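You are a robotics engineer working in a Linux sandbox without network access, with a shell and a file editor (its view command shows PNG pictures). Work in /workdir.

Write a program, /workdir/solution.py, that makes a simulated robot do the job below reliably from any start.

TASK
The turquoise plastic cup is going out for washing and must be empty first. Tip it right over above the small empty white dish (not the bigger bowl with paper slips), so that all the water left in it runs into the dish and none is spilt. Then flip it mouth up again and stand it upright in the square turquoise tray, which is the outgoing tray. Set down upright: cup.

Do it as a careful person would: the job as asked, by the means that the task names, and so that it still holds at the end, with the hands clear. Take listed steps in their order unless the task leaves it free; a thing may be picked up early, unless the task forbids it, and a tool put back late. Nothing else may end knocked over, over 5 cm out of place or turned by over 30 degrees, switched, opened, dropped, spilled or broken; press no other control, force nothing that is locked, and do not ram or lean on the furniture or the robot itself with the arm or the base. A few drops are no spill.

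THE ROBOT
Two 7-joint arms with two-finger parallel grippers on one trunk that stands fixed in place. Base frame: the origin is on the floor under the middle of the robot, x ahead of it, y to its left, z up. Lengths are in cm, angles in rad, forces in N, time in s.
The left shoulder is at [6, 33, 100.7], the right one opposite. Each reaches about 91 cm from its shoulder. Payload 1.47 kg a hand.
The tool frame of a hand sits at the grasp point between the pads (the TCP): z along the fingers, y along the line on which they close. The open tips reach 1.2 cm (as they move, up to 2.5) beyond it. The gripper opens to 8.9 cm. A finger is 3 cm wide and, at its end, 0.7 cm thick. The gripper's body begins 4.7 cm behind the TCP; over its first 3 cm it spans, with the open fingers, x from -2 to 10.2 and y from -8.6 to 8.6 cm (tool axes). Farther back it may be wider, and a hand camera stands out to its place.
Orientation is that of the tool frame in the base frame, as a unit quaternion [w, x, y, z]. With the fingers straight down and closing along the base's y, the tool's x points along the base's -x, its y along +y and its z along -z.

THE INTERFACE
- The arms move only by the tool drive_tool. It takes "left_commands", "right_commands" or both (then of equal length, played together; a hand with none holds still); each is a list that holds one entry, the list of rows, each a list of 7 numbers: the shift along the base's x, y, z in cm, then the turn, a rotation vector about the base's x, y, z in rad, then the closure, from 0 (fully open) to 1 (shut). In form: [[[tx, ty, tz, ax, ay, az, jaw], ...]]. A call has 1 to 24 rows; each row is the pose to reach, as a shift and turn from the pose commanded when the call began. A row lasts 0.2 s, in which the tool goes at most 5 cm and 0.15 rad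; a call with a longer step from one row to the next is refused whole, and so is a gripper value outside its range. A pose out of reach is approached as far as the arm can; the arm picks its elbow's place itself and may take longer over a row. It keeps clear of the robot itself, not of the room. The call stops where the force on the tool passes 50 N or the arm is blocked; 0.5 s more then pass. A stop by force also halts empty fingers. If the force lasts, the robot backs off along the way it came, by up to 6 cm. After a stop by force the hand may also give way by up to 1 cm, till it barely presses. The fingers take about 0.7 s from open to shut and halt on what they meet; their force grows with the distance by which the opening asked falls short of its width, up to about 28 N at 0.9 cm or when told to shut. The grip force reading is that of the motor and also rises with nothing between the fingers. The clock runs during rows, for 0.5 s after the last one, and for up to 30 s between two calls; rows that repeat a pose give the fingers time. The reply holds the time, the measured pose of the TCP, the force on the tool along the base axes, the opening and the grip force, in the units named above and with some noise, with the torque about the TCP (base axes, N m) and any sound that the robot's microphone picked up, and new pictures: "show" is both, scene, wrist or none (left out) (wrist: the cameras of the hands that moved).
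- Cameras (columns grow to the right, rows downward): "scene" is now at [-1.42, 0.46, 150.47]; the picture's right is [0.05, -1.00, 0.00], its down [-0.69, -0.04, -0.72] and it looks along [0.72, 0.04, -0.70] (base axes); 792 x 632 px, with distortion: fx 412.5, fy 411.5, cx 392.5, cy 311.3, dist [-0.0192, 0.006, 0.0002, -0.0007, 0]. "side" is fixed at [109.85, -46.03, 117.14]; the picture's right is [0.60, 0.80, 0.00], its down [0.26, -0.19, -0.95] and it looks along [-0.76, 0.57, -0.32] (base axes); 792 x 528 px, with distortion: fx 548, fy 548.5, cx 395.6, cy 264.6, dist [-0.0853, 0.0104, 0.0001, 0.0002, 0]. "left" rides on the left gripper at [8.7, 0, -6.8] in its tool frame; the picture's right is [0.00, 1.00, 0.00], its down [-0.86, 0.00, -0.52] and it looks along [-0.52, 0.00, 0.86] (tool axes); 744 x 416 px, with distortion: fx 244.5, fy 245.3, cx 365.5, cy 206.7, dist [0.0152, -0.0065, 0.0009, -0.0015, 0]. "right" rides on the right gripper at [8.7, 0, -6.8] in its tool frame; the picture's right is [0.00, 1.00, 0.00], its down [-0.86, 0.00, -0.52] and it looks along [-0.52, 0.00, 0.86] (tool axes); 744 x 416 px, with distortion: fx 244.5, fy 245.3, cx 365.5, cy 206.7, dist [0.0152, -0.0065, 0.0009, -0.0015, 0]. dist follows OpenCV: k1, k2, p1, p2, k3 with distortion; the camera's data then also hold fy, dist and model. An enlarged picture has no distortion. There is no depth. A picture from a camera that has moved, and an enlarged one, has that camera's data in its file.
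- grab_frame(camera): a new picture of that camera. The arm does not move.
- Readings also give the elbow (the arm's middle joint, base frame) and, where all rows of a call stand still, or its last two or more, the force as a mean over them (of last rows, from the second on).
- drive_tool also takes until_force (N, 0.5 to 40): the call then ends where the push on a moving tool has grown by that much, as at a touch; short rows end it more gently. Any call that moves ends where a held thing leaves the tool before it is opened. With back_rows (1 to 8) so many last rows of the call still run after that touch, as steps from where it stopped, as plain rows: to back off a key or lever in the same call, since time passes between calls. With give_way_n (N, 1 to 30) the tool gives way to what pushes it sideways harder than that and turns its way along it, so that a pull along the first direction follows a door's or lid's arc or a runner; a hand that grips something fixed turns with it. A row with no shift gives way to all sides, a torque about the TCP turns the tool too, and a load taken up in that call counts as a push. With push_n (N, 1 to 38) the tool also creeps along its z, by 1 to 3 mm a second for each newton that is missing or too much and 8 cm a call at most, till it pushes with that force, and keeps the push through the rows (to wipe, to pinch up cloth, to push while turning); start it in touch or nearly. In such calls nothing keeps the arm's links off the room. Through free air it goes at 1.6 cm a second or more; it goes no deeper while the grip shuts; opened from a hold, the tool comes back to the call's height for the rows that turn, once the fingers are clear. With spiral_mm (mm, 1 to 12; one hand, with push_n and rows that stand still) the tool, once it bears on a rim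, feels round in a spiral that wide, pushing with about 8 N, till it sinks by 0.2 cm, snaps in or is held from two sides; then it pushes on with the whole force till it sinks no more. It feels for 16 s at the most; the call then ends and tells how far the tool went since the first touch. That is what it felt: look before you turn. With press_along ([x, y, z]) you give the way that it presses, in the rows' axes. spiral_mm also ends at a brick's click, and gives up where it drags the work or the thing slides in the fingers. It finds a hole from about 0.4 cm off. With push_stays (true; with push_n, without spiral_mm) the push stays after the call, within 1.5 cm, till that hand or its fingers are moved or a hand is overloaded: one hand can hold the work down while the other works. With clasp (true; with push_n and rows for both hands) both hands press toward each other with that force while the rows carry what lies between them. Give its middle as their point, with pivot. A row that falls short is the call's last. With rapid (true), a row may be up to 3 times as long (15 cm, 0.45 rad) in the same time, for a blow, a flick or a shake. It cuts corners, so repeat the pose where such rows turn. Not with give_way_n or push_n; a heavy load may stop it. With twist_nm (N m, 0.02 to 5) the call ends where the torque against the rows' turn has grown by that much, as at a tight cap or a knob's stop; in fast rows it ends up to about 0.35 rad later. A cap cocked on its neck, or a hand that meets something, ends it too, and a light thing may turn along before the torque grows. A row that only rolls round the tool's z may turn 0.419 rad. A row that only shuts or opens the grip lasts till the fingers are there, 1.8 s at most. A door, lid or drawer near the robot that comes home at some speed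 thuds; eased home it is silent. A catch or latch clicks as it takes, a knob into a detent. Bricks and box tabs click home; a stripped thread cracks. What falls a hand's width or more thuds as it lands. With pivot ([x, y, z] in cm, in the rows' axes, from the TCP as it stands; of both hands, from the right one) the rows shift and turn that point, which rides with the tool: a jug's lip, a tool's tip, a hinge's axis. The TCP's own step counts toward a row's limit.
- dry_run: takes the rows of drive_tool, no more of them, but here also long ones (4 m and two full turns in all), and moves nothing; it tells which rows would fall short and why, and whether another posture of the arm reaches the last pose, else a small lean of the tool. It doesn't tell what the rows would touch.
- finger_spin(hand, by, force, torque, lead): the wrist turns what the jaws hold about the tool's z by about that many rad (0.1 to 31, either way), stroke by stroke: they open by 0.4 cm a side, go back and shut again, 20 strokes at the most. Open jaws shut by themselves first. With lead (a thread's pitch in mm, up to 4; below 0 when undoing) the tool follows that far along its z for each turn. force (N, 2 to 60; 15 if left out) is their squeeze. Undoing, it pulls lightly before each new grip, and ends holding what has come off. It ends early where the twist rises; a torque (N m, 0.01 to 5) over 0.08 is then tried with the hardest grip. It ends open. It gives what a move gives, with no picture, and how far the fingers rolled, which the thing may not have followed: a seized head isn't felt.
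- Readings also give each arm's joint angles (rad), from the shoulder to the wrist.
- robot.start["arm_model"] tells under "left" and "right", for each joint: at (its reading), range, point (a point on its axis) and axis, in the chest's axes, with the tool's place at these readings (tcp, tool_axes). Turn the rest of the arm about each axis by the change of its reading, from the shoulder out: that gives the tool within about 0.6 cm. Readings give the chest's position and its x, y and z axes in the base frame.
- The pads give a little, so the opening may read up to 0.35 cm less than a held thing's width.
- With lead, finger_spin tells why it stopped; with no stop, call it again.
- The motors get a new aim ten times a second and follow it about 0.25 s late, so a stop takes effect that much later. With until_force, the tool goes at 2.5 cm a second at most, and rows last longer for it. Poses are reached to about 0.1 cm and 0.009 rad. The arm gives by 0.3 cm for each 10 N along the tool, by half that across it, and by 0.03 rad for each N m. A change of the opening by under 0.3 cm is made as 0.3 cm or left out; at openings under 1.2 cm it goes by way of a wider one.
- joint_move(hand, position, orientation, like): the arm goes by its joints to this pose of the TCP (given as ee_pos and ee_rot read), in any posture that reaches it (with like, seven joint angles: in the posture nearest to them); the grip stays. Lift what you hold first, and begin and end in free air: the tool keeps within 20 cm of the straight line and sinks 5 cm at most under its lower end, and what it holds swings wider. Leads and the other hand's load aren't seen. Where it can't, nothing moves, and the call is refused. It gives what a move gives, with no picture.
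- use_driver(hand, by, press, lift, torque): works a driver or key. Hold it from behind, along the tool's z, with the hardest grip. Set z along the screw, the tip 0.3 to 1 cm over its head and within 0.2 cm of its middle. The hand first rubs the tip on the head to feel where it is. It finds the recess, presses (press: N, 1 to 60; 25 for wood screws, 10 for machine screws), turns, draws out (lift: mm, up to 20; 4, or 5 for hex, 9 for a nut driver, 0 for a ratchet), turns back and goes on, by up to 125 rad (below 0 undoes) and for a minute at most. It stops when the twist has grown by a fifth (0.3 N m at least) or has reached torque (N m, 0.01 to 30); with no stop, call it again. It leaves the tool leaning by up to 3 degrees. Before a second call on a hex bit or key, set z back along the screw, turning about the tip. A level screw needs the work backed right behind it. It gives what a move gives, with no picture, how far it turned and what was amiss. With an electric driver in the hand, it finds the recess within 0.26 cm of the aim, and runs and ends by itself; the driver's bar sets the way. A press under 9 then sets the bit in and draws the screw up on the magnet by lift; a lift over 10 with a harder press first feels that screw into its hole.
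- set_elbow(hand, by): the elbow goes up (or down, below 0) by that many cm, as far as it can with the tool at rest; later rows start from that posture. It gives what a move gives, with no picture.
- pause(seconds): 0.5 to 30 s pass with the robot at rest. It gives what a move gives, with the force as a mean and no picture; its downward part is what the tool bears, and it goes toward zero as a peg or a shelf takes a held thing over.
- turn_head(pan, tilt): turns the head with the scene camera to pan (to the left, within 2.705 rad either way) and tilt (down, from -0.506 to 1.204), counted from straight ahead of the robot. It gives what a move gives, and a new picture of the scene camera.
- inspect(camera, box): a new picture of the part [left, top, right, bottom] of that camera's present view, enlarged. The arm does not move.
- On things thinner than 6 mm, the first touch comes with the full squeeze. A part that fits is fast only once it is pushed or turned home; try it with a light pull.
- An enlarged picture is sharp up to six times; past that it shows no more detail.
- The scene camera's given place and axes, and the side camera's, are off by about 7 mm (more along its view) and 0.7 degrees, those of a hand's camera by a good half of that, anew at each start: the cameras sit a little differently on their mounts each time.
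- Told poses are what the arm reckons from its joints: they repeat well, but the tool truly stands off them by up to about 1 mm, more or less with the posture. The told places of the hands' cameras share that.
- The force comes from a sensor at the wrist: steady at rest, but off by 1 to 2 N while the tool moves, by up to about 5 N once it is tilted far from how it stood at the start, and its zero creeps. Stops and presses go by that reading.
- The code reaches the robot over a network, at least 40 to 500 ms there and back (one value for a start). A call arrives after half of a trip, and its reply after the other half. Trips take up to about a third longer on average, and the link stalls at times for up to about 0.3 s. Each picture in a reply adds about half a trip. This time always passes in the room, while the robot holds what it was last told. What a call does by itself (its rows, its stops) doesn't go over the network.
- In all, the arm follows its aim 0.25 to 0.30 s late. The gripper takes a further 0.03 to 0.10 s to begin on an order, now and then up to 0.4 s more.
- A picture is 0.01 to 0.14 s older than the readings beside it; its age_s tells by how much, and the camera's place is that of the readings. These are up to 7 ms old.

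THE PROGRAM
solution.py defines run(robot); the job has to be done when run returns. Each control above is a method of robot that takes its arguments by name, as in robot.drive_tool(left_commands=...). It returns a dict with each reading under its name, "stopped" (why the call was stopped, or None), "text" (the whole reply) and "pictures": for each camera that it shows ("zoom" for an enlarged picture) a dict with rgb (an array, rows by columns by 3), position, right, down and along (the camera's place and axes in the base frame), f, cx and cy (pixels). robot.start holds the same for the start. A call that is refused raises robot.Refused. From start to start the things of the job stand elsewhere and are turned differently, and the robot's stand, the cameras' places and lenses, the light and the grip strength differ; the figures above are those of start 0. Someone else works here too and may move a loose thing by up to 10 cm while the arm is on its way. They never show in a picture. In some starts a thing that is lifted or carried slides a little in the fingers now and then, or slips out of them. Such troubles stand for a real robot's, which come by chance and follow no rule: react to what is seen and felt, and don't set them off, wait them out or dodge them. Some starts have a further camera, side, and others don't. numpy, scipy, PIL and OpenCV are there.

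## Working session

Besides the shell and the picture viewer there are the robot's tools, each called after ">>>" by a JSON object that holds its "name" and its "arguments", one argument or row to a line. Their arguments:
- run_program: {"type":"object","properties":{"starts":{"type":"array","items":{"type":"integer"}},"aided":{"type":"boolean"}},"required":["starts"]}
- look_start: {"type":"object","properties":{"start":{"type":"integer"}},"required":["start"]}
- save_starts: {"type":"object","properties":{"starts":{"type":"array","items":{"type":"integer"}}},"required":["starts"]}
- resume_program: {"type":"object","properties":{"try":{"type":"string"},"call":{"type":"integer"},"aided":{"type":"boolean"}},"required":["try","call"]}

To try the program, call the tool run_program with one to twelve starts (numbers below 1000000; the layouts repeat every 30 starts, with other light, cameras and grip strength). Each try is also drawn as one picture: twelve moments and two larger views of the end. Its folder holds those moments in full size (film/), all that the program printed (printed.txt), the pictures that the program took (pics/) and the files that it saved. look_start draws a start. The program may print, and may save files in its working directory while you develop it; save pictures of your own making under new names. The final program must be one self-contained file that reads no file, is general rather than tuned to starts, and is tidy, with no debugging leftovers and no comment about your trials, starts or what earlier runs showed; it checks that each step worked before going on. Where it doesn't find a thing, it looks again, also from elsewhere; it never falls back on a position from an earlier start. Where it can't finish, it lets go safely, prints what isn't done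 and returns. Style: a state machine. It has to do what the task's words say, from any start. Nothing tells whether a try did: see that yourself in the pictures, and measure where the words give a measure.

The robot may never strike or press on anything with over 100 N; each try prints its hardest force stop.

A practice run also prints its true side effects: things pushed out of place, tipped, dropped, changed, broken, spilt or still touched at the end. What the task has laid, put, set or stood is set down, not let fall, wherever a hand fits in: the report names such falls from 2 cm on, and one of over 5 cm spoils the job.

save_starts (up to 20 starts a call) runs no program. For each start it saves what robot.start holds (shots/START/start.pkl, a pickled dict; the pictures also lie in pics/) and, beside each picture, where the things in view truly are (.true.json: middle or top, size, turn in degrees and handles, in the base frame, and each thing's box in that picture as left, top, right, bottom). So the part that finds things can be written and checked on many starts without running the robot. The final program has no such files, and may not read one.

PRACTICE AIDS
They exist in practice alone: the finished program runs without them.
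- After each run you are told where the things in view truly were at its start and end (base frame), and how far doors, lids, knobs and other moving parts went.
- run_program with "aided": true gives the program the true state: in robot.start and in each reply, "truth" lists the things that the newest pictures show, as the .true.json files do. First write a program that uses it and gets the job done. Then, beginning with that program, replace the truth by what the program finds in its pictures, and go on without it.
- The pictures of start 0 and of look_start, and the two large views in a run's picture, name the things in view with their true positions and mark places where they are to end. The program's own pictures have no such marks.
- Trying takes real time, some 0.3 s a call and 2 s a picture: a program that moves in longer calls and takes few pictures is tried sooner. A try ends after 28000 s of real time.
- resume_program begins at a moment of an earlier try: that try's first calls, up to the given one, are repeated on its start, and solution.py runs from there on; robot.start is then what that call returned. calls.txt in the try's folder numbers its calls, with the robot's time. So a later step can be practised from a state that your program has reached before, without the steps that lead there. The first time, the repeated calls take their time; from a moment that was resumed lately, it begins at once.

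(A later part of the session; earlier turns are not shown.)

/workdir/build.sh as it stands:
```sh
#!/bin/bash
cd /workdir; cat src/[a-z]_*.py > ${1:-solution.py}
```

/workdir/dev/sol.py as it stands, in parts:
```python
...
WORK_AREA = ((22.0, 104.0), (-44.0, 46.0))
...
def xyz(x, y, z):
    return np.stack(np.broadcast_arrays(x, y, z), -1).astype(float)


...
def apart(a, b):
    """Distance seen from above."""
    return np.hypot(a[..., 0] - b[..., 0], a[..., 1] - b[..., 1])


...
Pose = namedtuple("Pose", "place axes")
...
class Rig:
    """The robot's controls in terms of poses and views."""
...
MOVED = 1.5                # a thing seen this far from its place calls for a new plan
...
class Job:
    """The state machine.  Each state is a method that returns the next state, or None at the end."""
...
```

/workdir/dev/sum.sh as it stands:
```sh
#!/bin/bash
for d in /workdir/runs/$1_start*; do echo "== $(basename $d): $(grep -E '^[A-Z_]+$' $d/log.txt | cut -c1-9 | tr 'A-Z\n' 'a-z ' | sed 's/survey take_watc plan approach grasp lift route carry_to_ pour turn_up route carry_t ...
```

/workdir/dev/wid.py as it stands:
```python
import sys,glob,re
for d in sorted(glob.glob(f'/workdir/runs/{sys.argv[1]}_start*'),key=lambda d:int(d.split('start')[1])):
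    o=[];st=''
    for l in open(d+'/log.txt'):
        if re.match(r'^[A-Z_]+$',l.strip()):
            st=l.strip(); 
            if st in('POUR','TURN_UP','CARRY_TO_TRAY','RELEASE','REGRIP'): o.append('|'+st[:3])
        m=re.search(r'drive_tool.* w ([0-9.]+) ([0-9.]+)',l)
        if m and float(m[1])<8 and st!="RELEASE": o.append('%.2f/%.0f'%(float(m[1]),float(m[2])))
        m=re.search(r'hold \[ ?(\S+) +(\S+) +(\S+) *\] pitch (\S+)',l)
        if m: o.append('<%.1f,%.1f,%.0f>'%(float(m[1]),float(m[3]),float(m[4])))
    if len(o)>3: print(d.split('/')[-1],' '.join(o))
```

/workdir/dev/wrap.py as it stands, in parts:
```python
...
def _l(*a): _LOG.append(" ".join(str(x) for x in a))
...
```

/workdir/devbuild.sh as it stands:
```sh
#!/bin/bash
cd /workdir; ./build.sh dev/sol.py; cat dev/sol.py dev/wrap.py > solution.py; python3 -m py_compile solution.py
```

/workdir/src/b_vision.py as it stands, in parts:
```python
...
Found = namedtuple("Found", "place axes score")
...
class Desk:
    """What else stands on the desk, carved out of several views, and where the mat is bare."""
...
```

>>> {"name": "run_program", "arguments": {
  "starts": [0,39,42,43,44,45,46,47,48,49,50,51],
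  "aided": true
}}

```text
start 0: the program ran to its end; ended at 113 s after 52 calls; force stops 0; side effects: none; picture: runs/018_start0/film.png
truly, at the start (base frame, cm): brush water cup middle [70.9, 6.9, 79.9], turned -40.0 degrees; white sorting dish middle [52.4, 18.0, 77.4], turned -139.0 degrees; scrap tray top [55.1, -15.8, 75.4], turned -144.0 degrees; scrap tray middle [55.1, -15.8, 76.5], turned -144.0 degrees; purple tasselled tag middle [61.0, 40.5, 83.2], turned -90.0 degrees
truly, at the end (base frame, cm): brush water cup middle [54.7, -16.0, 79.7], turned -75.0 degrees; white sorting dish middle [52.4, 18.0, 77.4], turned -139.0 degrees; scrap tray top [55.1, -15.8, 75.4], turned -144.0 degrees; purple tasselled tag middle [61.0, 40.5, 83.2], turned -90.0 degrees; teal album cover middle [58.0, 44.2, 81.8], turned to -0.0 degrees (shut 0.0, open 150.0); winter mini album middle [61.6, 43.3, 82.1], turned -90.0 degrees; pocket album page middle [61.1, 40.0, 80.7], turned to 0.0 degrees (shut 0.0, open 120.0)
truly, parts that move: blue album back cover turns from 0 (shut) to 120 (open) degrees: 0 at the start, 0 to 0 on the way, 0 at the end; pale blue album page turns from 0 (shut) to 120 (open) degrees: 0 at the start, 0 to 0 on the way, 0 at the end; silver yarn wrap turns from 0 (shut) to 170 (open) degrees: 0 at the start, 0 to 0 on the way, 0 at the end; pocket album page turns from 0 (shut) to 120 (open) degrees: 0 at the start, 0 to 0 on the way, 0 at the end; thick yarn strands turns from 0 (shut) to 170 (open) degrees: -0 at the start, -0 to -0 on the way, -0 at the end; upper yarn knot turns from 0 (shut) to 190 (open) degrees: 0 at the start, 0 to 0 on the way, 0 at the end; long yarn tassel turns from 0 (shut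) to 190 (open) degrees: -0 at the start, -0 to -0 on the way, -0 at the end; teal album cover turns from 0 (shut) to 150 (open) degrees: -0 at the start, -0 to -0 on the way, -0 at the end
Done: the cup is empty and stands in the tray.

start 39: the program ran to its end; ended at 135 s after 52 calls; force stops 0; side effects: none; picture: runs/018_start39/film.png
truly, at the start (base frame, cm): brush water cup middle [60.5, 25.6, 79.9], turned -4.0 degrees; white sorting dish middle [76.1, 29.5, 77.4], turned -1.0 degrees; scrap tray top [68.3, -12.9, 75.4], turned -74.0 degrees; purple tasselled tag middle [61.0, 45.5, 83.2], turned -90.0 degrees; teal album cover middle [58.0, 49.2, 81.8], turned to -0.0 degrees (shut 0.0, open 150.0); winter mini album middle [61.6, 48.3, 82.1], turned -90.0 degrees; pocket album page middle [61.1, 45.0, 80.7], turned to 0.0 degrees (shut 0.0, open 120.0); lilac vellum scrap middle [53.6, 44.3, 75.6], its own corners [[51.5, 46.3, 75.6], [52.9, 43.4, 75.6], [55.5, 41.7, 75.6], [54.4, 45.7, 75.6]], 100% lying open; pale blue album page middle [64.4, 44.6, 81.3], turned to 0.0 degrees (shut 0.0, open 120.0); blue album back cover middle [65.7, 41.8, 81.4], turned to 0.0 degrees (shut 0.0, open 120.0); thick yarn strands middle [66.1, 49.5, 84.8], turned to -0.0 degrees (shut 0.0, open 170.0); silver yarn wrap middle [68.0, 48.9, 86.0], turned to 0.0 degrees (shut 0.0, open 170.0); round album tag middle [60.6, 52.9, 80.2], turned to 0.0 degrees (shut 0.0, open 150.0); upper yarn knot middle [69.0, 50.6, 86.0], turned to 0.0 degrees (shut 0.0, open 190.0); long yarn tassel middle [68.1, 48.3, 83.0], turned to -0.0 degrees (shut 0.0, open 190.0); sheer ribbon end middle [71.0, 51.6, 83.5], its own corners [[70.8, 51.4, 85.6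], [72.0, 52.1, 81.8], [70.9, 51.7, 81.5], [69.8, 51.2, 85.2]], 20% lying open
truly, at the end (base frame, cm): brush water cup middle [67.4, -12.8, 79.7], turned -45.0 degrees; white sorting dish middle [76.1, 29.5, 77.4], turned -1.0 degrees; scrap tray top [68.3, -12.9, 75.4], turned -74.0 degrees; button middle [58.0, -41.0, 79.9], slid to -0.0 (shut 0.0, open 0.2); purple tasselled tag middle [61.1, 45.4, 83.2], turned -90.0 degrees; teal album cover middle [58.0, 49.2, 81.8], turned to 0.1 degrees (shut 0.0, open 150.0)
truly, parts that move: teal album cover turns from 0 (shut) to 150 (open) degrees: -0 at the start, -0 to 0.1 on the way, 0.1 at the end; pocket album page turns from 0 (shut) to 120 (open) degrees: 0 at the start, 0 to 0 on the way, 0 at the end; pale blue album page turns from 0 (shut) to 120 (open) degrees: 0 at the start, -0.1 to 0 on the way, -0.1 at the end; blue album back cover turns from 0 (shut) to 120 (open) degrees: 0 at the start, -0.7 to 0 on the way, -0.7 at the end; thick yarn strands turns from 0 (shut) to 170 (open) degrees: -0 at the start, -0 to 0.1 on the way, 0.1 at the end; silver yarn wrap turns from 0 (shut) to 170 (open) degrees: 0 at the start, 0 to 0.2 on the way, 0.2 at the end; round album tag turns from 0 (shut) to 150 (open) degrees: 0 at the start, 0 to 0.1 on the way, 0.1 at the end; upper yarn knot turns from 0 (shut) to 190 (open) degrees: 0 at the start, 0 to 0 on the way, -0 at the end
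Done: the cup is empty and stands in the tray.

start 42: the program ran to its end; ended at 108 s after 53 calls; force stops 0; side effects: none; picture: runs/018_start42/film.png
truly, at the start (base frame, cm): brush water cup middle [74.9, 0.6, 79.9], turned -66.0 degrees; white sorting dish middle [60.2, 0.5, 77.4], turned 145.0 degrees; scrap tray top [55.8, -22.4, 75.4], turned -90.0 degrees; scrap tray middle [55.8, -22.4, 76.5], turned -90.0 degrees; button middle [63.0, -46.0, 79.9], slid to -0.0 (shut 0.0, open 0.2)
truly, at the end (base frame, cm): brush water cup middle [55.7, -22.4, 79.7], turned -64.0 degrees; white sorting dish middle [60.2, 0.5, 77.4], turned 145.0 degrees; scrap tray top [55.8, -22.4, 75.4], turned -90.0 degrees
truly, parts that move: button slides from 0 (shut) to 2 (open) mm: -0 at the start, -0 to -0 on the way, -0 at the end; blue album back cover turns from 0 (shut) to 120 (open) degrees: 0 at the start, 0 to 0 on the way, 0 at the end; pale blue album page turns from 0 (shut) to 120 (open) degrees: 0 at the start, 0 to 0 on the way, 0 at the end; pocket album page turns from 0 (shut) to 120 (open) degrees: 0 at the start, 0 to 0 on the way, 0 at the end; silver yarn wrap turns from 0 (shut) to 170 (open) degrees: 0 at the start, 0 to 0 on the way, 0 at the end; thick yarn strands turns from 0 (shut) to 170 (open) degrees: -0 at the start, -0 to -0 on the way, -0 at the end; teal album cover turns from 0 (shut) to 150 (open) degrees: -0 at the start, -0 to -0 on the way, -0 at the end; long yarn tassel turns from 0 (shut) to 190 (open) degrees: -0 at the start, -0 to -0 on the way, -0 at the end
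Done: the cup is empty and stands in the tray.

start 43: the program ran to its end; ended at 104 s after 48 calls; force stops 0; side effects: none; picture: runs/018_start43/film.png
truly, at the start (base frame, cm): brush water cup middle [60.7, 7.7, 79.9], turned -123.0 degrees; white sorting dish middle [90.7, 6.0, 77.4], turned 178.0 degrees; scrap tray top [63.8, -25.6, 75.4], turned -4.0 degrees
truly, at the end (base frame, cm): brush water cup middle [63.8, -25.6, 79.7], turned -139.0 degrees; white sorting dish middle [90.7, 6.0, 77.4], turned 178.0 degrees; scrap tray top [63.8, -25.6, 75.4], turned -4.0 degrees
truly, parts that move: blue album back cover turns from 0 (shut) to 120 (open) degrees: 0 at the start, 0 to 0 on the way, 0 at the end; pocket album page turns from 0 (shut) to 120 (open) degrees: 0 at the start, 0 to 0 on the way, 0 at the end; pale blue album page turns from 0 (shut) to 120 (open) degrees: 0 at the start, 0 to 0 on the way, 0 at the end; teal album cover turns from 0 (shut) to 150 (open) degrees: -0 at the start, -0 to -0 on the way, -0 at the end; silver yarn wrap turns from 0 (shut) to 170 (open) degrees: 0 at the start, 0 to 0 on the way, 0 at the end; thick yarn strands turns from 0 (shut) to 170 (open) degrees: -0 at the start, -0 to -0 on the way, -0 at the end; upper yarn knot turns from 0 (shut) to 190 (open) degrees: 0 at the start, 0 to 0 on the way, 0 at the end; round album tag turns from 0 (shut) to 150 (open) degrees: 0 at the start, 0 to 0 on the way, 0 at the end
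Done: the cup is empty and stands in the tray.

start 44: the program ran to its end; ended at 116 s after 55 calls; force stops 0; side effects: none; picture: runs/018_start44/film.png
truly, at the start (base frame, cm): brush water cup middle [55.3, 19.4, 79.9], turned -94.0 degrees; white sorting dish middle [86.3, 8.6, 77.4], turned 112.0 degrees; scrap tray top [60.4, -18.0, 75.4], turned 93.0 degrees; purple tasselled tag middle [66.0, 40.5, 83.2], turned -90.0 degrees; lilac vellum scrap middle [58.6, 39.3, 75.6], its own corners [[56.5, 41.3, 75.6], [57.9, 38.4, 75.6], [60.5, 36.7, 75.6], [59.4, 40.7, 75.6]], 100% lying open; teal album cover middle [63.0, 44.2, 81.8], turned to -0.0 degrees (shut 0.0, open 150.0); pocket album page middle [66.1, 40.0, 80.7], turned to 0.0 degrees (shut 0.0, open 120.0); winter mini album middle [66.6, 43.3, 82.1], turned -90.0 degrees; scrap tray middle [60.4, -18.0, 76.5], turned 93.0 degrees; blue album back cover middle [70.7, 36.8, 81.4], turned to 0.0 degrees (shut 0.0, open 120.0); pale blue album page middle [69.4, 39.6, 81.3], turned to 0.0 degrees (shut 0.0, open 120.0); thick yarn strands middle [71.1, 44.5, 84.8], turned to -0.0 degrees (shut 0.0, open 170.0); silver yarn wrap middle [73.0, 43.9, 86.0], turned to 0.0 degrees (shut 0.0, open 170.0); round album tag middle [65.6, 47.9, 80.2], turned to 0.0 degrees (shut 0.0, open 150.0)
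truly, at the end (base frame, cm): brush water cup middle [60.1, -18.1, 79.7], turned -147.0 degrees; white sorting dish middle [86.3, 8.6, 77.4], turned 112.0 degrees; scrap tray top [60.4, -18.0, 75.4], turned 93.0 degrees
truly, parts that move: teal album cover turns from 0 (shut) to 150 (open) degrees: -0 at the start, -0 to -0 on the way, -0 at the end; pocket album page turns from 0 (shut) to 120 (open) degrees: 0 at the start, 0 to 0 on the way, 0 at the end; blue album back cover turns from 0 (shut) to 120 (open) degrees: 0 at the start, 0 to 0 on the way, 0 at the end; pale blue album page turns from 0 (shut) to 120 (open) degrees: 0 at the start, 0 to 0 on the way, 0 at the end; thick yarn strands turns from 0 (shut) to 170 (open) degrees: -0 at the start, -0 to -0 on the way, -0 at the end; silver yarn wrap turns from 0 (shut) to 170 (open) degrees: 0 at the start, 0 to 0 on the way, 0 at the end; round album tag turns from 0 (shut) to 150 (open) degrees: 0 at the start, 0 to 0 on the way, 0 at the end; long yarn tassel turns from 0 (shut) to 190 (open) degrees: -0 at the start, -0 to -0 on the way, -0 at the end
Done: the cup is empty and stands in the tray.

start 45: the program ran to its end; ended at 105 s after 50 calls; force stops 0; side effects: none; picture: runs/018_start45/film.png
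truly, at the start (base frame, cm): brush water cup middle [34.2, 0.0, 79.9], turned 39.0 degrees; white sorting dish middle [36.7, 19.6, 77.4], turned -120.0 degrees; scrap tray top [74.0, -18.6, 75.4], turned -94.0 degrees; purple tasselled tag middle [41.0, 35.5, 83.2], turned -90.0 degrees; blue album back cover middle [45.7, 31.8, 81.4], turned to 0.0 degrees (shut 0.0, open 120.0); silver yarn wrap middle [48.0, 38.9, 86.0], turned to 0.0 degrees (shut 0.0, open 170.0); pale blue album page middle [44.4, 34.7, 81.3], turned to 0.0 degrees (shut 0.0, open 120.0); pocket album page middle [41.1, 35.0, 80.7], turned to 0.0 degrees (shut 0.0, open 120.0); thick yarn strands middle [46.1, 39.5, 84.8], turned to -0.0 degrees (shut 0.0, open 170.0); winter mini album middle [41.6, 38.3, 82.1], turned -90.0 degrees; teal album cover middle [38.0, 39.2, 81.8], turned to -0.0 degrees (shut 0.0, open 150.0); upper yarn knot middle [49.0, 40.6, 86.0], turned to 0.0 degrees (shut 0.0, open 190.0); long yarn tassel middle [48.1, 38.3, 83.0], turned to -0.0 degrees (shut 0.0, open 190.0); lilac vellum scrap middle [33.6, 34.3, 75.6], its own corners [[31.5, 36.3, 75.6], [32.9, 33.4, 75.6], [35.5, 31.7, 75.6], [34.4, 35.7, 75.6]], 100% lying open; sheer ribbon end middle [50.9, 41.6, 83.5], its own corners [[50.8, 41.4, 85.6], [52.0, 42.1, 81.8], [50.9, 41.7, 81.5], [49.8, 41.2, 85.2]], 20% lying open; round album tag middle [40.6, 42.9, 80.2], turned to 0.0 degrees (shut 0.0, open 150.0)
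truly, at the end (base frame, cm): brush water cup middle [74.3, -18.7, 79.7], turned -25.0 degrees; white sorting dish middle [36.7, 19.6, 77.4], turned -120.0 degrees; scrap tray top [74.0, -18.6, 75.4], turned -94.0 degrees; silver yarn wrap middle [48.0, 38.9, 86.0], turned to 0.0 degrees (shut 0.0, open 170.0); thick yarn strands middle [46.1, 39.5, 84.8], turned to -0.0 degrees (shut 0.0, open 170.0); upper yarn knot middle [49.0, 40.6, 86.0], turned to 0.0 degrees (shut 0.0, open 190.0); purple tasselled tag middle [41.0, 35.5, 83.2], turned -90.0 degrees; teal album cover middle [38.0, 39.2, 81.8], turned to -0.0 degrees (shut 0.0, open 150.0); winter mini album middle [41.6, 38.3, 82.1], turned -90.0 degrees; long yarn tassel middle [48.1, 38.3, 83.0], turned to -0.0 degrees (shut 0.0, open 190.0); pale blue album page middle [44.4, 34.7, 81.3], turned to 0.0 degrees (shut 0.0, open 120.0); blue album back cover middle [45.7, 31.8, 81.4], turned to 0.0 degrees (shut 0.0, open 120.0); pocket album page middle [41.1, 35.0, 80.7], turned to 0.0 degrees (shut 0.0, open 120.0); sheer ribbon end middle [50.9, 41.6, 83.5], its own corners [[50.8, 41.4, 85.6], [52.0, 42.1, 81.8], [50.9, 41.7, 81.5], [49.8, 41.2, 85.2]], 20% lying open; round album tag middle [40.6, 42.9, 80.2], turned to 0.0 degrees (shut 0.0, open 150.0); lilac vellum scrap middle [33.6, 34.3, 75.6], its own corners [[31.5, 36.3, 75.6], [32.9, 33.4, 75.6], [35.5, 31.7, 75.6], [34.4, 35.7, 75.6]], 100% lying open
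truly, parts that move: blue album back cover turns from 0 (shut) to 120 (open) degrees: 0 at the start, 0 to 0 on the way, 0 at the end; silver yarn wrap turns from 0 (shut) to 170 (open) degrees: 0 at the start, 0 to 0 on the way, 0 at the end; pale blue album page turns from 0 (shut) to 120 (open) degrees: 0 at the start, 0 to 0 on the way, 0 at the end; pocket album page turns from 0 (shut) to 120 (open) degrees: 0 at the start, 0 to 0 on the way, 0 at the end; thick yarn strands turns from 0 (shut) to 170 (open) degrees: -0 at the start, -0 to -0 on the way, -0 at the end; teal album cover turns from 0 (shut) to 150 (open) degrees: -0 at the start, -0 to -0 on the way, -0 at the end; upper yarn knot turns from 0 (shut) to 190 (open) degrees: 0 at the start, 0 to 0 on the way, 0 at the end; long yarn tassel turns from 0 (shut) to 190 (open) degrees: -0 at the start, -0 to -0 on the way, -0 at the end
Done: the cup is empty and stands in the tray.

start 46: the program ran to its end; ended at 101 s after 48 calls; force stops 0; side effects: none; picture: runs/018_start46/film.png
truly, at the start (base frame, cm): brush water cup middle [58.1, -4.9, 79.9], turned -35.0 degrees; white sorting dish middle [57.2, 9.7, 77.4], turned 61.0 degrees; scrap tray top [86.5, -18.8, 75.4], turned 11.0 degrees; purple tasselled tag middle [66.0, 35.5, 83.2], turned -90.0 degrees; lilac vellum scrap middle [58.6, 34.3, 75.6], its own corners [[56.5, 36.3, 75.6], [57.9, 33.4, 75.6], [60.5, 31.7, 75.6], [59.4, 35.7, 75.6]], 100% lying open; teal album cover middle [63.0, 39.2, 81.8], turned to -0.0 degrees (shut 0.0, open 150.0); pocket album page middle [66.1, 35.0, 80.7], turned to 0.0 degrees (shut 0.0, open 120.0); winter mini album middle [66.6, 38.3, 82.1], turned -90.0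 degrees; blue album back cover middle [70.7, 31.8, 81.4], turned to 0.0 degrees (shut 0.0, open 120.0); pale blue album page middle [69.4, 34.6, 81.3], turned to 0.0 degrees (shut 0.0, open 120.0); thick yarn strands middle [71.1, 39.5, 84.8], turned to -0.0 degrees (shut 0.0, open 170.0); silver yarn wrap middle [73.0, 38.9, 86.0], turned to 0.0 degrees (shut 0.0, open 170.0); round album tag middle [65.6, 42.9, 80.2], turned to 0.0 degrees (shut 0.0, open 150.0); long yarn tassel middle [73.1, 38.3, 83.0], turned to -0.0 degrees (shut 0.0, open 190.0); upper yarn knot middle [74.0, 40.6, 86.0], turned to 0.0 degrees (shut 0.0, open 190.0)
truly, at the end (base frame, cm): brush water cup middle [86.6, -18.6, 79.7], turned -55.0 degrees; white sorting dish middle [57.2, 9.7, 77.4], turned 61.0 degrees; scrap tray top [86.5, -18.8, 75.4], turned 11.0 degrees; teal album cover middle [63.0, 39.2, 81.8], turned to -0.0 degrees (shut 0.0, open 150.0)
truly, parts that move: teal album cover turns from 0 (shut) to 150 (open) degrees: -0 at the start, -0 to -0 on the way, -0 at the end; pocket album page turns from 0 (shut) to 120 (open) degrees: 0 at the start, 0 to 0 on the way, 0 at the end; blue album back cover turns from 0 (shut) to 120 (open) degrees: 0 at the start, 0 to 0 on the way, 0 at the end; pale blue album page turns from 0 (shut) to 120 (open) degrees: 0 at the start, 0 to 0 on the way, 0 at the end; thick yarn strands turns from 0 (shut) to 170 (open) degrees: -0 at the start, -0 to -0 on the way, -0 at the end; silver yarn wrap turns from 0 (shut) to 170 (open) degrees: 0 at the start, 0 to 0 on the way, 0 at the end; round album tag turns from 0 (shut) to 150 (open) degrees: 0 at the start, 0 to 0 on the way, 0 at the end; long yarn tassel turns from 0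 (shut) to 190 (open) degrees: -0 at the start, -0 to -0 on the way, -0 at the end
Done: the cup is empty and stands in the tray.

start 47: the program ran to its end; ended at 117 s after 52 calls; force stops 0; side effects: none; picture: runs/018_start47/film.png
truly, at the start (base frame, cm): brush water cup middle [68.1, -2.6, 79.9], turned -178.0 degrees; white sorting dish middle [60.4, 22.5, 77.4], turned -80.0 degrees; scrap tray top [54.1, -22.5, 75.4], turned 23.0 degrees; scrap tray middle [54.1, -22.5, 76.5], turned 23.0 degrees
truly, at the end (base frame, cm): brush water cup middle [54.0, -22.4, 79.7], turned 140.0 degrees; white sorting dish middle [60.4, 22.5, 77.4], turned -80.0 degrees; scrap tray top [54.1, -22.5, 75.4], turned 23.0 degrees; teal album cover middle [63.0, 39.2, 81.8], turned to -0.0 degrees (shut 0.0, open 150.0)
truly, parts that move: blue album back cover turns from 0 (shut) to 120 (open) degrees: 0 at the start, 0 to 0 on the way, 0 at the end; pale blue album page turns from 0 (shut) to 120 (open) degrees: 0 at the start, 0 to 0 on the way, 0 at the end; pocket album page turns from 0 (shut) to 120 (open) degrees: 0 at the start, 0 to 0 on the way, 0 at the end; silver yarn wrap turns from 0 (shut) to 170 (open) degrees: 0 at the start, 0 to 0 on the way, 0 at the end; thick yarn strands turns from 0 (shut) to 170 (open) degrees: -0 at the start, -0 to -0 on the way, -0 at the end; teal album cover turns from 0 (shut) to 150 (open) degrees: -0 at the start, -0 to -0 on the way, -0 at the end; upper yarn knot turns from 0 (shut) to 190 (open) degrees: 0 at the start, 0 to 0 on the way, 0 at the end; long yarn tassel turns from 0 (shut) to 190 (open) degrees: -0 at the start, -0 to -0 on the way, -0 at the end
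Done: the cup is empty and stands in the tray.

start 48: the program ran to its end; ended at 110 s after 50 calls; force stops 0; side effects: none; picture: runs/018_start48/film.png
truly, at the start (base frame, cm): brush water cup middle [56.5, 22.4, 79.9], turned -161.0 degrees; white sorting dish middle [89.6, 20.5, 77.4], turned -82.0 degrees; scrap tray top [61.4, -10.4, 75.4], turned -5.0 degrees; purple tasselled tag middle [66.0, 45.5, 83.2], turned -90.0 degrees; lilac vellum scrap middle [58.6, 44.3, 75.6], its own corners [[56.5, 46.3, 75.6], [57.9, 43.4, 75.6], [60.5, 41.7, 75.6], [59.4, 45.7, 75.6]], 100% lying open; teal album cover middle [63.0, 49.2, 81.8], turned to -0.0 degrees (shut 0.0, open 150.0); pocket album page middle [66.1, 45.0, 80.7], turned to 0.0 degrees (shut 0.0, open 120.0); winter mini album middle [66.6, 48.3, 82.1], turned -90.0 degrees
truly, at the end (base frame, cm): brush water cup middle [61.7, -10.4, 79.7], turned 149.0 degrees; white sorting dish middle [89.6, 20.5, 77.4], turned -82.0 degrees; scrap tray top [61.4, -10.4, 75.4], turned -5.0 degrees
truly, parts that move: teal album cover turns from 0 (shut) to 150 (open) degrees: -0 at the start, -0 to -0 on the way, -0 at the end; pocket album page turns from 0 (shut) to 120 (open) degrees: 0 at the start, 0 to 0 on the way, 0 at the end; blue album back cover turns from 0 (shut) to 120 (open) degrees: 0 at the start, 0 to 0 on the way, 0 at the end; pale blue album page turns from 0 (shut) to 120 (open) degrees: 0 at the start, 0 to 0 on the way, 0 at the end; silver yarn wrap turns from 0 (shut) to 170 (open) degrees: 0 at the start, 0 to 0 on the way, 0 at the end; thick yarn strands turns from 0 (shut) to 170 (open) degrees: -0 at the start, -0 to -0 on the way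, -0 at the end; long yarn tassel turns from 0 (shut) to 190 (open) degrees: -0 at the start, -0 to -0 on the way, -0 at the end; upper yarn knot turns from 0 (shut) to 190 (open) degrees: 0 at the start, 0 to 0 on the way, 0 at the end
Done: the cup is empty and stands in the tray.

start 49: the program ran to its end; ended at 104 s after 48 calls; force stops 0; side effects: none; picture: runs/018_start49/film.png
truly, at the start (base frame, cm): brush water cup middle [68.5, 15.9, 79.9], turned -130.0 degrees; white sorting dish middle [82.0, 17.3, 77.4], turned -100.0 degrees; scrap tray top [59.8, -18.3, 75.4], turned -147.0 degrees; scrap tray middle [59.8, -18.3, 76.5], turned -147.0 degrees
truly, at the end (base frame, cm): brush water cup middle [59.4, -18.2, 79.7], turned -162.0 degrees; white sorting dish middle [82.0, 17.3, 77.4], turned -100.0 degrees; scrap tray top [59.8, -18.3, 75.4], turned -147.0 degrees
truly, parts that move: blue album back cover turns from 0 (shut) to 120 (open) degrees: 0 at the start, 0 to 0 on the way, 0 at the end; pocket album page turns from 0 (shut) to 120 (open) degrees: 0 at the start, 0 to 0 on the way, 0 at the end; pale blue album page turns from 0 (shut) to 120 (open) degrees: 0 at the start, 0 to 0 on the way, 0 at the end; teal album cover turns from 0 (shut) to 150 (open) degrees: -0 at the start, -0 to -0 on the way, -0 at the end; silver yarn wrap turns from 0 (shut) to 170 (open) degrees: 0 at the start, 0 to 0 on the way, 0 at the end; thick yarn strands turns from 0 (shut) to 170 (open) degrees: -0 at the start, -0 to -0 on the way, -0 at the end; long yarn tassel turns from 0 (shut) to 190 (open) degrees: -0 at the start, -0 to -0 on the way, -0 at the end; upper yarn knot turns from 0 (shut) to 190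 (open) degrees: 0 at the start, 0 to 0 on the way, 0 at the end
Done: the cup is empty and stands in the tray.

start 50: the program ran to its end; ended at 121 s after 58 calls; force stops 0; side effects: none; picture: runs/018_start50/film.png
truly, at the start (base frame, cm): brush water cup middle [56.3, 18.7, 79.9], turned 63.0 degrees; white sorting dish middle [85.8, 19.0, 77.4], turned 64.0 degrees; scrap tray top [60.1, -14.9, 75.4], turned -155.0 degrees; scrap tray middle [60.1, -14.9, 76.5], turned -155.0 degrees
truly, at the end (base frame, cm): brush water cup middle [59.5, -15.0, 79.7], turned 5.0 degrees; white sorting dish middle [85.8, 19.0, 77.4], turned 64.0 degrees; scrap tray top [60.1, -14.9, 75.4], turned -155.0 degrees; purple tasselled tag middle [61.0, 40.5, 83.2], turned -90.0 degrees; teal album cover middle [58.0, 44.2, 81.8], turned to -0.0 degrees (shut 0.0, open 150.0); winter mini album middle [61.6, 43.3, 82.1], turned -90.0 degrees; pocket album page middle [61.1, 40.0, 80.7], turned to 0.0 degrees (shut 0.0, open 120.0)
truly, parts that move: blue album back cover turns from 0 (shut) to 120 (open) degrees: 0 at the start, 0 to 0 on the way, 0 at the end; pale blue album page turns from 0 (shut) to 120 (open) degrees: 0 at the start, 0 to 0 on the way, 0 at the end; silver yarn wrap turns from 0 (shut) to 170 (open) degrees: 0 at the start, 0 to 0 on the way, 0 at the end; pocket album page turns from 0 (shut) to 120 (open) degrees: 0 at the start, 0 to 0 on the way, 0 at the end; thick yarn strands turns from 0 (shut) to 170 (open) degrees: -0 at the start, -0 to -0 on the way, -0 at the end; upper yarn knot turns from 0 (shut) to 190 (open) degrees: 0 at the start, 0 to 0 on the way, 0 at the end; long yarn tassel turns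 from 0 (shut) to 190 (open) degrees: -0 at the start, -0 to -0 on the way, -0 at the end; teal album cover turns from 0 (shut) to 150 (open) degrees: -0 at the start, -0 to -0 on the way, -0 at the end
Done: the cup is empty and stands in the tray.

start 51: the program ran to its end; ended at 120 s after 57 calls; force stops 0; side effects: none; picture: runs/018_start51/film.png
truly, at the start (base frame, cm): brush water cup middle [55.1, 14.5, 79.9], turned 164.0 degrees; white sorting dish middle [88.9, 17.1, 77.4], turned 108.0 degrees; scrap tray top [63.9, -28.4, 75.4], turned -3.0 degrees; purple tasselled tag middle [66.0, 35.5, 83.2], turned -90.0 degrees; teal album cover middle [63.0, 39.2, 81.8], turned to -0.0 degrees (shut 0.0, open 150.0); lilac vellum scrap middle [58.6, 34.3, 75.6], its own corners [[56.5, 36.3, 75.6], [57.9, 33.4, 75.6], [60.5, 31.7, 75.6], [59.4, 35.7, 75.6]], 100% lying open; winter mini album middle [66.6, 38.3, 82.1], turned -90.0 degrees; pocket album page middle [66.1, 35.0, 80.7], turned to 0.0 degrees (shut 0.0, open 120.0); pale blue album page middle [69.4, 34.6, 81.3], turned to 0.0 degrees (shut 0.0, open 120.0); blue album back cover middle [70.7, 31.8, 81.4], turned to 0.0 degrees (shut 0.0, open 120.0); thick yarn strands middle [71.1, 39.5, 84.8], turned to -0.0 degrees (shut 0.0, open 170.0); round album tag middle [65.6, 42.9, 80.2], turned to 0.0 degrees (shut 0.0, open 150.0); silver yarn wrap middle [73.0, 38.9, 86.0], turned to 0.0 degrees (shut 0.0, open 170.0); upper yarn knot middle [74.0, 40.6, 86.0], turned to 0.0 degrees (shut 0.0, open 190.0); long yarn tassel middle [73.1, 38.3, 83.0], turned to -0.0 degrees (shut 0.0, open 190.0)
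truly, at the end (base frame, cm): brush water cup middle [63.7, -28.2, 79.7], turned 92.0 degrees; white sorting dish middle [88.9, 17.1, 77.4], turned 108.0 degrees; scrap tray top [63.9, -28.4, 75.4], turned -3.0 degrees; teal album cover middle [63.0, 39.2, 81.8], turned to -0.0 degrees (shut 0.0, open 150.0)
truly, parts that move: teal album cover turns from 0 (shut) to 150 (open) degrees: -0 at the start, -0 to -0 on the way, -0 at the end; pocket album page turns from 0 (shut) to 120 (open) degrees: 0 at the start, 0 to 0 on the way, 0 at the end; pale blue album page turns from 0 (shut) to 120 (open) degrees: 0 at the start, 0 to 0 on the way, 0 at the end; blue album back cover turns from 0 (shut) to 120 (open) degrees: 0 at the start, 0 to 0 on the way, 0 at the end; thick yarn strands turns from 0 (shut) to 170 (open) degrees: -0 at the start, -0 to -0 on the way, -0 at the end; round album tag turns from 0 (shut) to 150 (open) degrees: 0 at the start, 0 to 0 on the way, 0 at the end; silver yarn wrap turns from 0 (shut) to 170 (open) degrees: 0 at the start, 0 to 0 on the way, 0 at the end; upper yarn knot turns from 0 (shut) to 190 (open) degrees: 0 at the start, 0 to 0 on the way, 0 at the end
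Done: the cup is empty and stands in the tray.
```

```bash
cd /workdir && dev/sum.sh 018 && python3 dev/wid.py 018 | sed 's/<[^>]*>//g; s/  */ /g' | cut -c1-260
```

```text
== 018_start0: PLAIN 
== 018_start39: PLAIN 
== 018_start42: survey take_watc plan approach grasp lift route carry_to_ pour turn_up route carry_to_ route carry_to_ set_down release check finish 
== 018_start43: PLAIN 
== 018_start44: survey take_watc plan approach grasp lift route carry_to_ pour turn_up route carry_to_ route carry_to_ set_down release check finish 
== 018_start45: PLAIN 
   locate ['right', 'left', 'scene'] dish moved None at [36.63 19.43] err [-0.07 -0.17];
== 018_start46: PLAIN 
== 018_start47: PLAIN 
== 018_start48: PLAIN 
== 018_start49: PLAIN 
== 018_start50: survey take_watc plan approach grasp lift route lift route carry_to_ pour turn_up route carry_to_ route carry_to_ set_down release check finish 
== 018_start51: survey take_watc plan approach grasp lift route carry_to_ route carry_to_ pour turn_up route carry_to_ set_down release check finish 
018_start0 6.88/18 6.88/18 6.88/18 |POU 6.88/18 6.72/17 6.72/22 6.72/21 6.72/21 |TUR 6.72/21 6.72/22 6.72/17 |CAR 6.72/17 6.72/17 6.72/17 |REL
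018_start39 6.97/18 6.97/19 6.97/18 |POU 6.97/19 6.84/16 6.84/15 6.84/16 |TUR 6.76/19 6.76/19 6.71/18 6.71/17 |CAR 6.71/18 6.71/17 6.71/17 6.60/15 |REL
018_start42 6.95/18 6.95/18 6.89/16 |POU 6.89/22 6.89/22 6.89/17 6.89/17 |TUR 6.89/17 6.89/17 6.89/17 |CAR 6.77/16 |CAR 6.77/16 6.77/17 6.77/16 |REL
018_start43 6.85/18 6.85/18 6.85/18 |POU 6.85/18 6.85/18 6.85/18 6.85/18 |TUR 6.85/17 6.85/18 6.85/18 |CAR 6.85/17 6.85/17 6.85/18 |REL
018_start44 6.88/18 6.96/16 6.96/16 6.96/15 |POU 6.96/22 6.96/22 6.88/20 6.88/20 |TUR 6.88/20 6.88/20 6.88/17 |CAR 6.76/16 |CAR 6.76/16 6.76/16 6.76/16 |REL
018_start45 6.92/18 6.96/15 6.96/15 |POU 6.96/22 6.88/16 6.88/17 6.88/16 |TUR 6.88/16 6.88/16 6.88/16 |CAR 6.80/14 6.80/15 6.80/14 6.80/15 |REL
018_start46 6.92/17 6.92/18 6.85/16 |POU 6.85/22 6.85/22 6.85/21 6.85/21 |TUR 6.85/21 6.85/22 6.85/17 |CAR 6.85/18 6.85/17 6.85/17 |REL
018_start47 6.91/19 6.91/19 6.91/19 |POU 6.91/18 6.91/18 6.91/17 6.91/18 |TUR 6.91/17 6.91/18 6.91/18 |CAR 6.91/17 6.91/18 6.91/18 6.91/18 |REL
018_start48 6.87/5 6.87/20 6.87/20 6.87/20 6.87/20 |POU 6.87/20 6.87/19 6.87/19 |TUR 6.87/20 6.87/20 6.87/20 |CAR 6.87/19 6.87/20 6.84/19 |REL
018_start49 6.97/18 6.97/19 6.97/18 |POU 6.97/18 6.97/18 6.97/18 6.97/18 |TUR 6.97/18 6.97/18 6.97/17 |CAR 6.97/17 6.97/18 6.97/17 |REL
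018_start50 6.84/18 6.92/16 6.80/14 6.80/14 |POU 6.80/14 6.64/15 6.64/28 6.64/26 6.64/26 |TUR 6.64/27 6.64/26 6.64/17 |CAR 6.64/18 6.52/16 |CAR 6.52/16 6.52/16 6.52/16 |REL
018_start51 6.84/18 6.84/18 6.72/15 6.68/27 6.68/27 |POU 6.68/17 6.68/27 6.68/28 6.68/26 6.68/27 |TUR 6.68/27 6.60/25 6.60/17 |CAR 6.60/17 6.52/16 6.52/17 6.52/16 |REL
```

View /workdir/runs/018_start39/film.png

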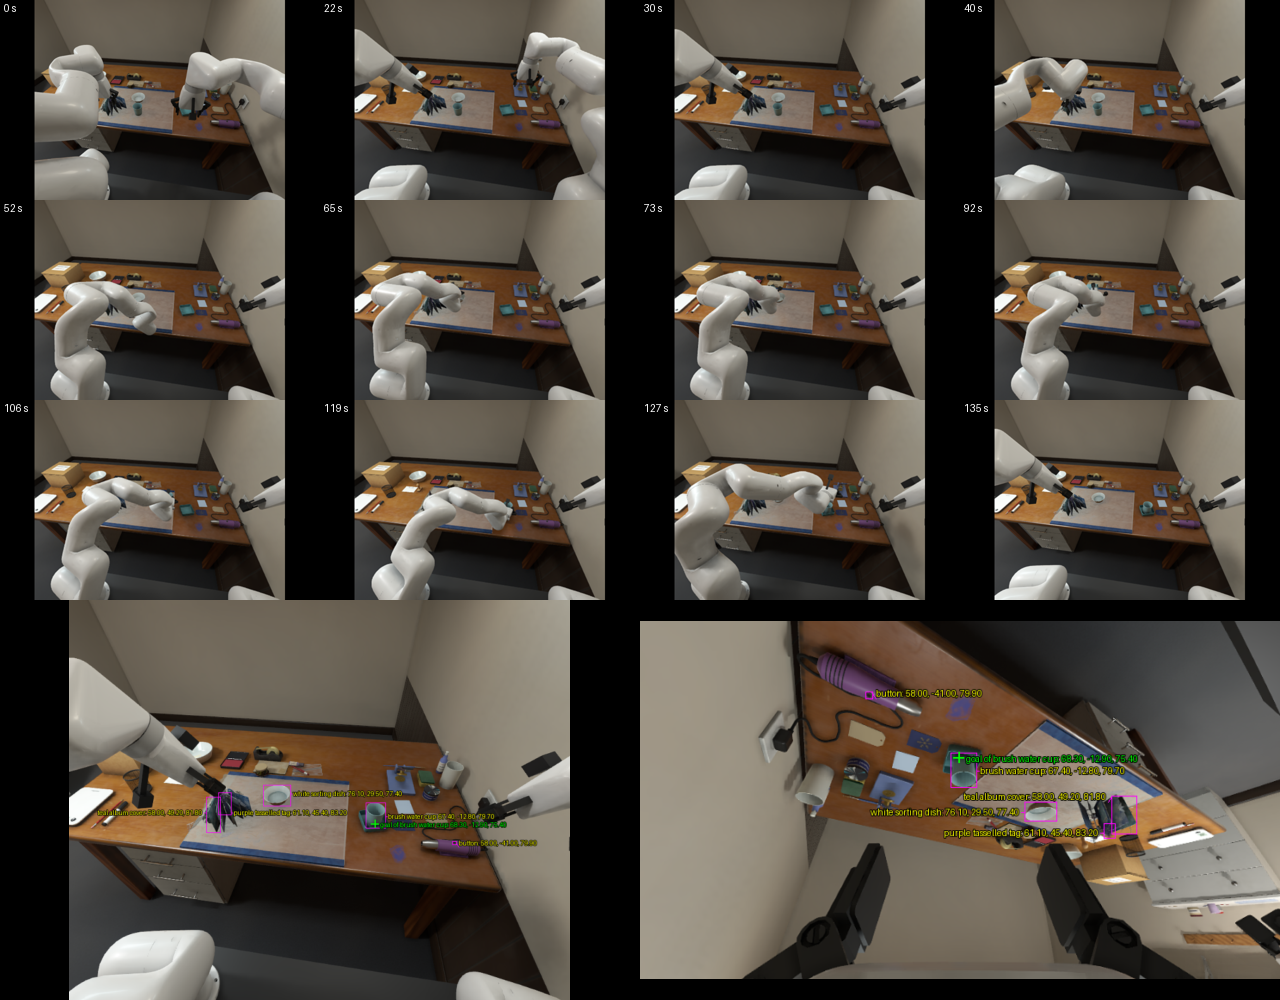

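```bash
cd /workdir && cut -c1-200 runs/018_start39/log.txt | grep -v joint_move | sed -n 5,60p; cat >> dev/wrap.py <<'EOF'
_MOVE = False
if _MOVE:
    # a thing is reported at a false place until some moment, which is as if it were then moved
    _CASES = [("cup", "approach", 0), ("cup", "approach", 1), ("cup", "approach", 2), ("dish", "approach", 1), ("dish", "carry_to_dish", 0),
              ("tray", "pour", 0), ("tray", "carry_to_tray", 0), ("dish", "lift", 0), ("tray", "approach", 1), ("cup", "approach", 1), ("dish", "carry_to_dish", 0), ("tray", "carry_to_tray", 0)]
    _M = {}
    _search = Job.search
    def _search2(self, name, views, area=WORK_AREA, least_seen=0.4):
        if not _M:
            seed = int(_TR["cup"][0][0] * 10 + 0.5) if "cup" in _TR else 0
            rng = np.random.default_rng(seed + 7); _M["case"] = _CASES[seed % len(_CASES)]; n = _M["case"][0]; _M["on"] = True; _M["n"] = 0
            for _ in range(99):
                a = rng.uniform(0, 6.28); d = rng.uniform(3, 10) * xyz(np.cos(a), np.sin(a), 0); p = _TR[n][0] - d
                if all(apart(p, v[0]) > 14 for k, v in _TR.items() if k != n) and 38 < p[0] < 86 and abs(p[1]) < 24: break
            _M["d"] = d; _l("   !! FAKE", _M["case"], d)
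        if not (_M["on"] and name == _M["case"][0]):
            if _M["on"] and _M["case"][0] in self.poses:
                n = _M["case"][0]; old = self.poses[n]; self.poses[n] = Pose(old.place + _M["d"], old.axes)
                try: return _search(self, name, views, area, least_seen)
                finally: self.poses[n] = old
            return _search(self, name, views, area, least_seen)
        d = _M["d"]; f = _search(self, name, views, area if area is WORK_AREA else [(a + d[k], b + d[k]) for k, (a, b) in enumerate(area)], least_seen)
        return f and Found(f.place - d, f.axes, f.score)
    Job.search = _search2
    _desk = Desk.__init__
    def _desk2(self, views, known): _desk(self, views, known + [(_TR[_M["case"][0]][0], 7.5)])
    Desk.__init__ = _desk2
    _call3 = Rig.call
    def _call4(self, control, **k):
        if _M.get("on") and control != "grab_frame" and self.job.state_name == _M["case"][1]:
            if control == "drive_tool": _M["n"] += 1
            if _M["n"] >= _M["case"][2]: _M["on"] = False; _l("   !! NOW MOVED")
        return _call3(self, control, **k)
    Rig.call = _call4
EOF
sed -i 's/^_MOVE = False/_MOVE = True/' dev/wrap.py && ./devbuild.sh
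```

```text
PLAN
   way left cpu 4.6 cost 2.49 pitch 15 grasp_heading 34 pour_heading 27 put_heading -18 side 1.0 aim [0. 0.] aside [0. 0. 0.] entry [ 0.4  -0.19  0.27  2.41 -1.5   1.14  2.18] before [ 0.47  0.82  0.3
APPROACH
   locate ['left', 'right'] cup moved 0.36 at [60.3  25.68] err [-0.2   0.08]; dish moved 0.45 at [75.96 29.65] err [-0.14  0.15]; tray moved 0.06 at [ 68.17 -12.87] err [-0.13  0.03];
      drive_tool left t 47.1 [52.71, 20.68, 83.95] [ 0.41  0.38  0.3   2.41 -1.78  1.32  2.74] w 8.89 0.2 F [0.3, 0.3, 4.3] 
   locate ['left'] cup moved 0.38 at [60.42 25.77] err [-0.08  0.17];
      drive_tool left t 49.5 [52.96, 20.64, 83.99] [ 0.4   0.38  0.3   2.4  -1.78  1.32  2.74] w 8.89 0.0 F [0.4, 0.5, 4.0] 
      drive_tool left t 52.5 [60.06, 25.54, 81.54] [ 0.3   0.52  0.18  2.27 -2.    1.23  2.76] w 8.89 0.1 F [0.3, 0.6, 4.0] 
GRASP
      drive_tool left t 55.1 [60.27, 25.64, 81.65] [ 0.29  0.51  0.18  2.26 -1.98  1.21  2.75] w 8.89 0.0 F [0.4, 0.8, 3.9] 
      drive_tool left t 57.2 [60.27, 25.63, 81.66] [ 0.29  0.51  0.18  2.26 -1.98  1.21  2.75] w 6.97 18.4 F [0.1, 0.4, 4.2] 
LIFT
      drive_tool left t 59.8 [60.29, 25.68, 86.43] [ 0.28  0.37  0.19  2.3  -1.94  1.16  2.66] w 6.97 19.1 F [0.3, 0.5, 2.9] 
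ROUTE
   locate ['left'] dish moved 0.31 at [76.04 29.74] err [-0.06  0.24];
   hold [-0.47 -0.16  6.05] pitch 14.9 err [0.08 0.26 0.03] {'yaw': -3.0, 'tilt': 0, 'foot_top_z': [80.3, 88.9]}
   way left cpu 0.6 cost 2.14 pitch 15 pour_heading 19 put_heading -22 side 1.0 aim [0. 0.] aside [0. 0. 0.] before [ 0.43  0.82  0.32  1.56 -2.62  0.65  2.54]
CARRY_TO_DISH
      drive_tool left t 64.9 [74.76, 31.89, 86.74] [ 0.06  0.58  0.07  1.92 -2.47  0.78  2.7 ] w 6.97 18.5 F [0.2, 1.6, 3.0] 
   locate ['left', 'right'] dish moved 0.18 at [76.   29.69] err [-0.1   0.19];
   hold [-0.47 -0.15  6.  ] pitch 17.2 err [0.21 0.32 0.11] {'yaw': -18.0, 'tilt': 1, 'foot_top_z': [80.6, 89.2]}
POUR
      drive_tool left t 68.6 [74.78, 31.91, 86.75] [ 0.06  0.58  0.07  1.92 -2.47  0.78  2.7 ] w 6.97 18.7 F [0.2, 1.6, 2.9] 
      drive_tool left t 73.4 [75.08, 34.75, 86.89] [ 0.22  0.6  -0.16  1.93 -2.58  0.82  1.92] w 6.84 16.2 F [0.4, 1.7, 3.0] 
      drive_tool left t 78.3 [75.4, 33.15, 89.34] [ 0.42  0.68 -0.3   1.96 -2.55  1.1   1.24] w 6.84 15.2 F [0.6, 1.3, 3.4] 
      drive_tool left t 83.2 [75.75, 29.04, 93.94] [ 0.73  0.81 -0.56  1.91 -2.37  1.25 -0.05] w 6.84 15.6 F [1.0, 0.7, 3.4] 
      pause left t 87.3 [75.75, 29.03, 93.92] [ 0.73  0.81 -0.56  1.91 -2.37  1.25 -0.04] w 6.84 15.4 F [0.6, 0.8, 3.2] 
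TURN_UP
      drive_tool left t 92.0 [75.34, 32.2, 89.16] [ 0.39  0.65 -0.26  1.96 -2.54  1.03  1.36] w 6.76 19.0 F [0.3, 1.5, 3.5] 
      drive_tool left t 93.7 [75.36, 32.28, 89.17] [ 0.39  0.65 -0.26  1.96 -2.54  1.04  1.36] w 6.76 18.7 F [0.4, 1.6, 3.4] 
      drive_tool left t 98.5 [74.67, 18.84, 85.75] [ 0.25  0.66  0.12  1.8  -2.16  0.85  2.51] w 6.71 17.6 F [0.1, 1.8, 3.1] 
      drive_tool left t 100.2 [74.69, 18.86, 85.73] [ 0.25  0.66  0.12  1.8  -2.16  0.85  2.51] w 6.71 17.3 F [0.3, 1.7, 3.4] 
   way left cpu 0.1 cost 5.87 pitch 17 pour_heading 19 side 1.0 aim [0. 0.] aside [ -0. -13.   0.]
ROUTE
   locate ['left', 'right'] tray moved 0.03 at [ 68.16 -12.87] err [-0.14  0.03];
   hold [-0.81 -0.12  5.59] pitch 19.2 err [0.45 0.36 0.02] {'yaw': -8.0, 'tilt': 4, 'foot_top_z': [79.9, 89.0]}
   way left cpu 0.5 cost 1.73 pitch 19 put_heading -18 before [ 0.46  0.81  0.3   1.54 -2.41  0.62  2.41]
CARRY_TO_TRAY
      drive_tool left t 106.0 [71.01, 3.06, 85.85] [ 0.35  0.68  0.22  1.77 -2.31  0.78  2.5 ] w 6.71 17.5 F [0.1, 2.9, 2.4] 
      drive_tool left t 109.7 [67.4, -12.78, 85.94] [ 0.47  0.82  0.29  1.54 -2.41  0.62  2.41] w 6.71 17.0 F [-0.2, 3.3, 1.2] 
   locate ['left', 'right'] tray moved 0.32 at [ 68.28 -12.82] err [-0.02  0.08];
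   hold [-0.81 -0.12  5.59] pitch 19.2 err [ 0.61 -0.02 -0.1 ] {'yaw': -46.0, 'tilt': 6, 'foot_top_z': [80.0, 89.3]}
      drive_tool left t 113.1 [67.41, -12.68, 86.06] [ 0.46  0.81  0.29  1.54 -2.41  0.62  2.41] w 6.71 17.1 F [0.0, 3.1, 1.2] 
SET_DOWN
      drive_tool left t 117.3 [67.52, -12.68, 80.83] [ 0.47  0.93  0.3   1.51 -2.5   0.68  2.48] w 6.6 15.2 F [0.0, 3.1, 2.6] stopped in row 16 (left hand): the force on the tool changed by as much as
RELEASE
      drive_tool left t 119.2 [67.4, -12.62, 80.85] [ 0.47  0.92  0.3   1.51 -2.5   0.68  2.48] w 8.01 0.1 F [0.2, 3.3, 1.9] 
      drive_tool left t 122.0 [59.31, -9.94, 83.79] [ 0.47  0.65  0.34  1.91 -2.48  0.81  2.58] w 8.01 0.0 F [0.3, 3.2, 1.7] 
      drive_tool left t 123.9 [59.34, -9.93, 83.78] [ 0.47  0.65  0.34  1.91 -2.48  0.81  2.58] w 8.89 0.1 F [0.2, 3.3, 1.8] 
      drive_tool left t 126.9 [59.38, -9.93, 105.0] [ 0.39  0.26  0.36  1.87 -2.    0.48  2.11] w 8.89 0.0 F [0.3, 3.4, 1.4] 
CHECK
   locate ['left', 'right'] cup moved 0.89 at [ 68.24 -12.49] err [0.84 0.31]; tray moved 0.56 at [ 68.46 -12.95] err [ 0.16 -0.05];
FINISH
```

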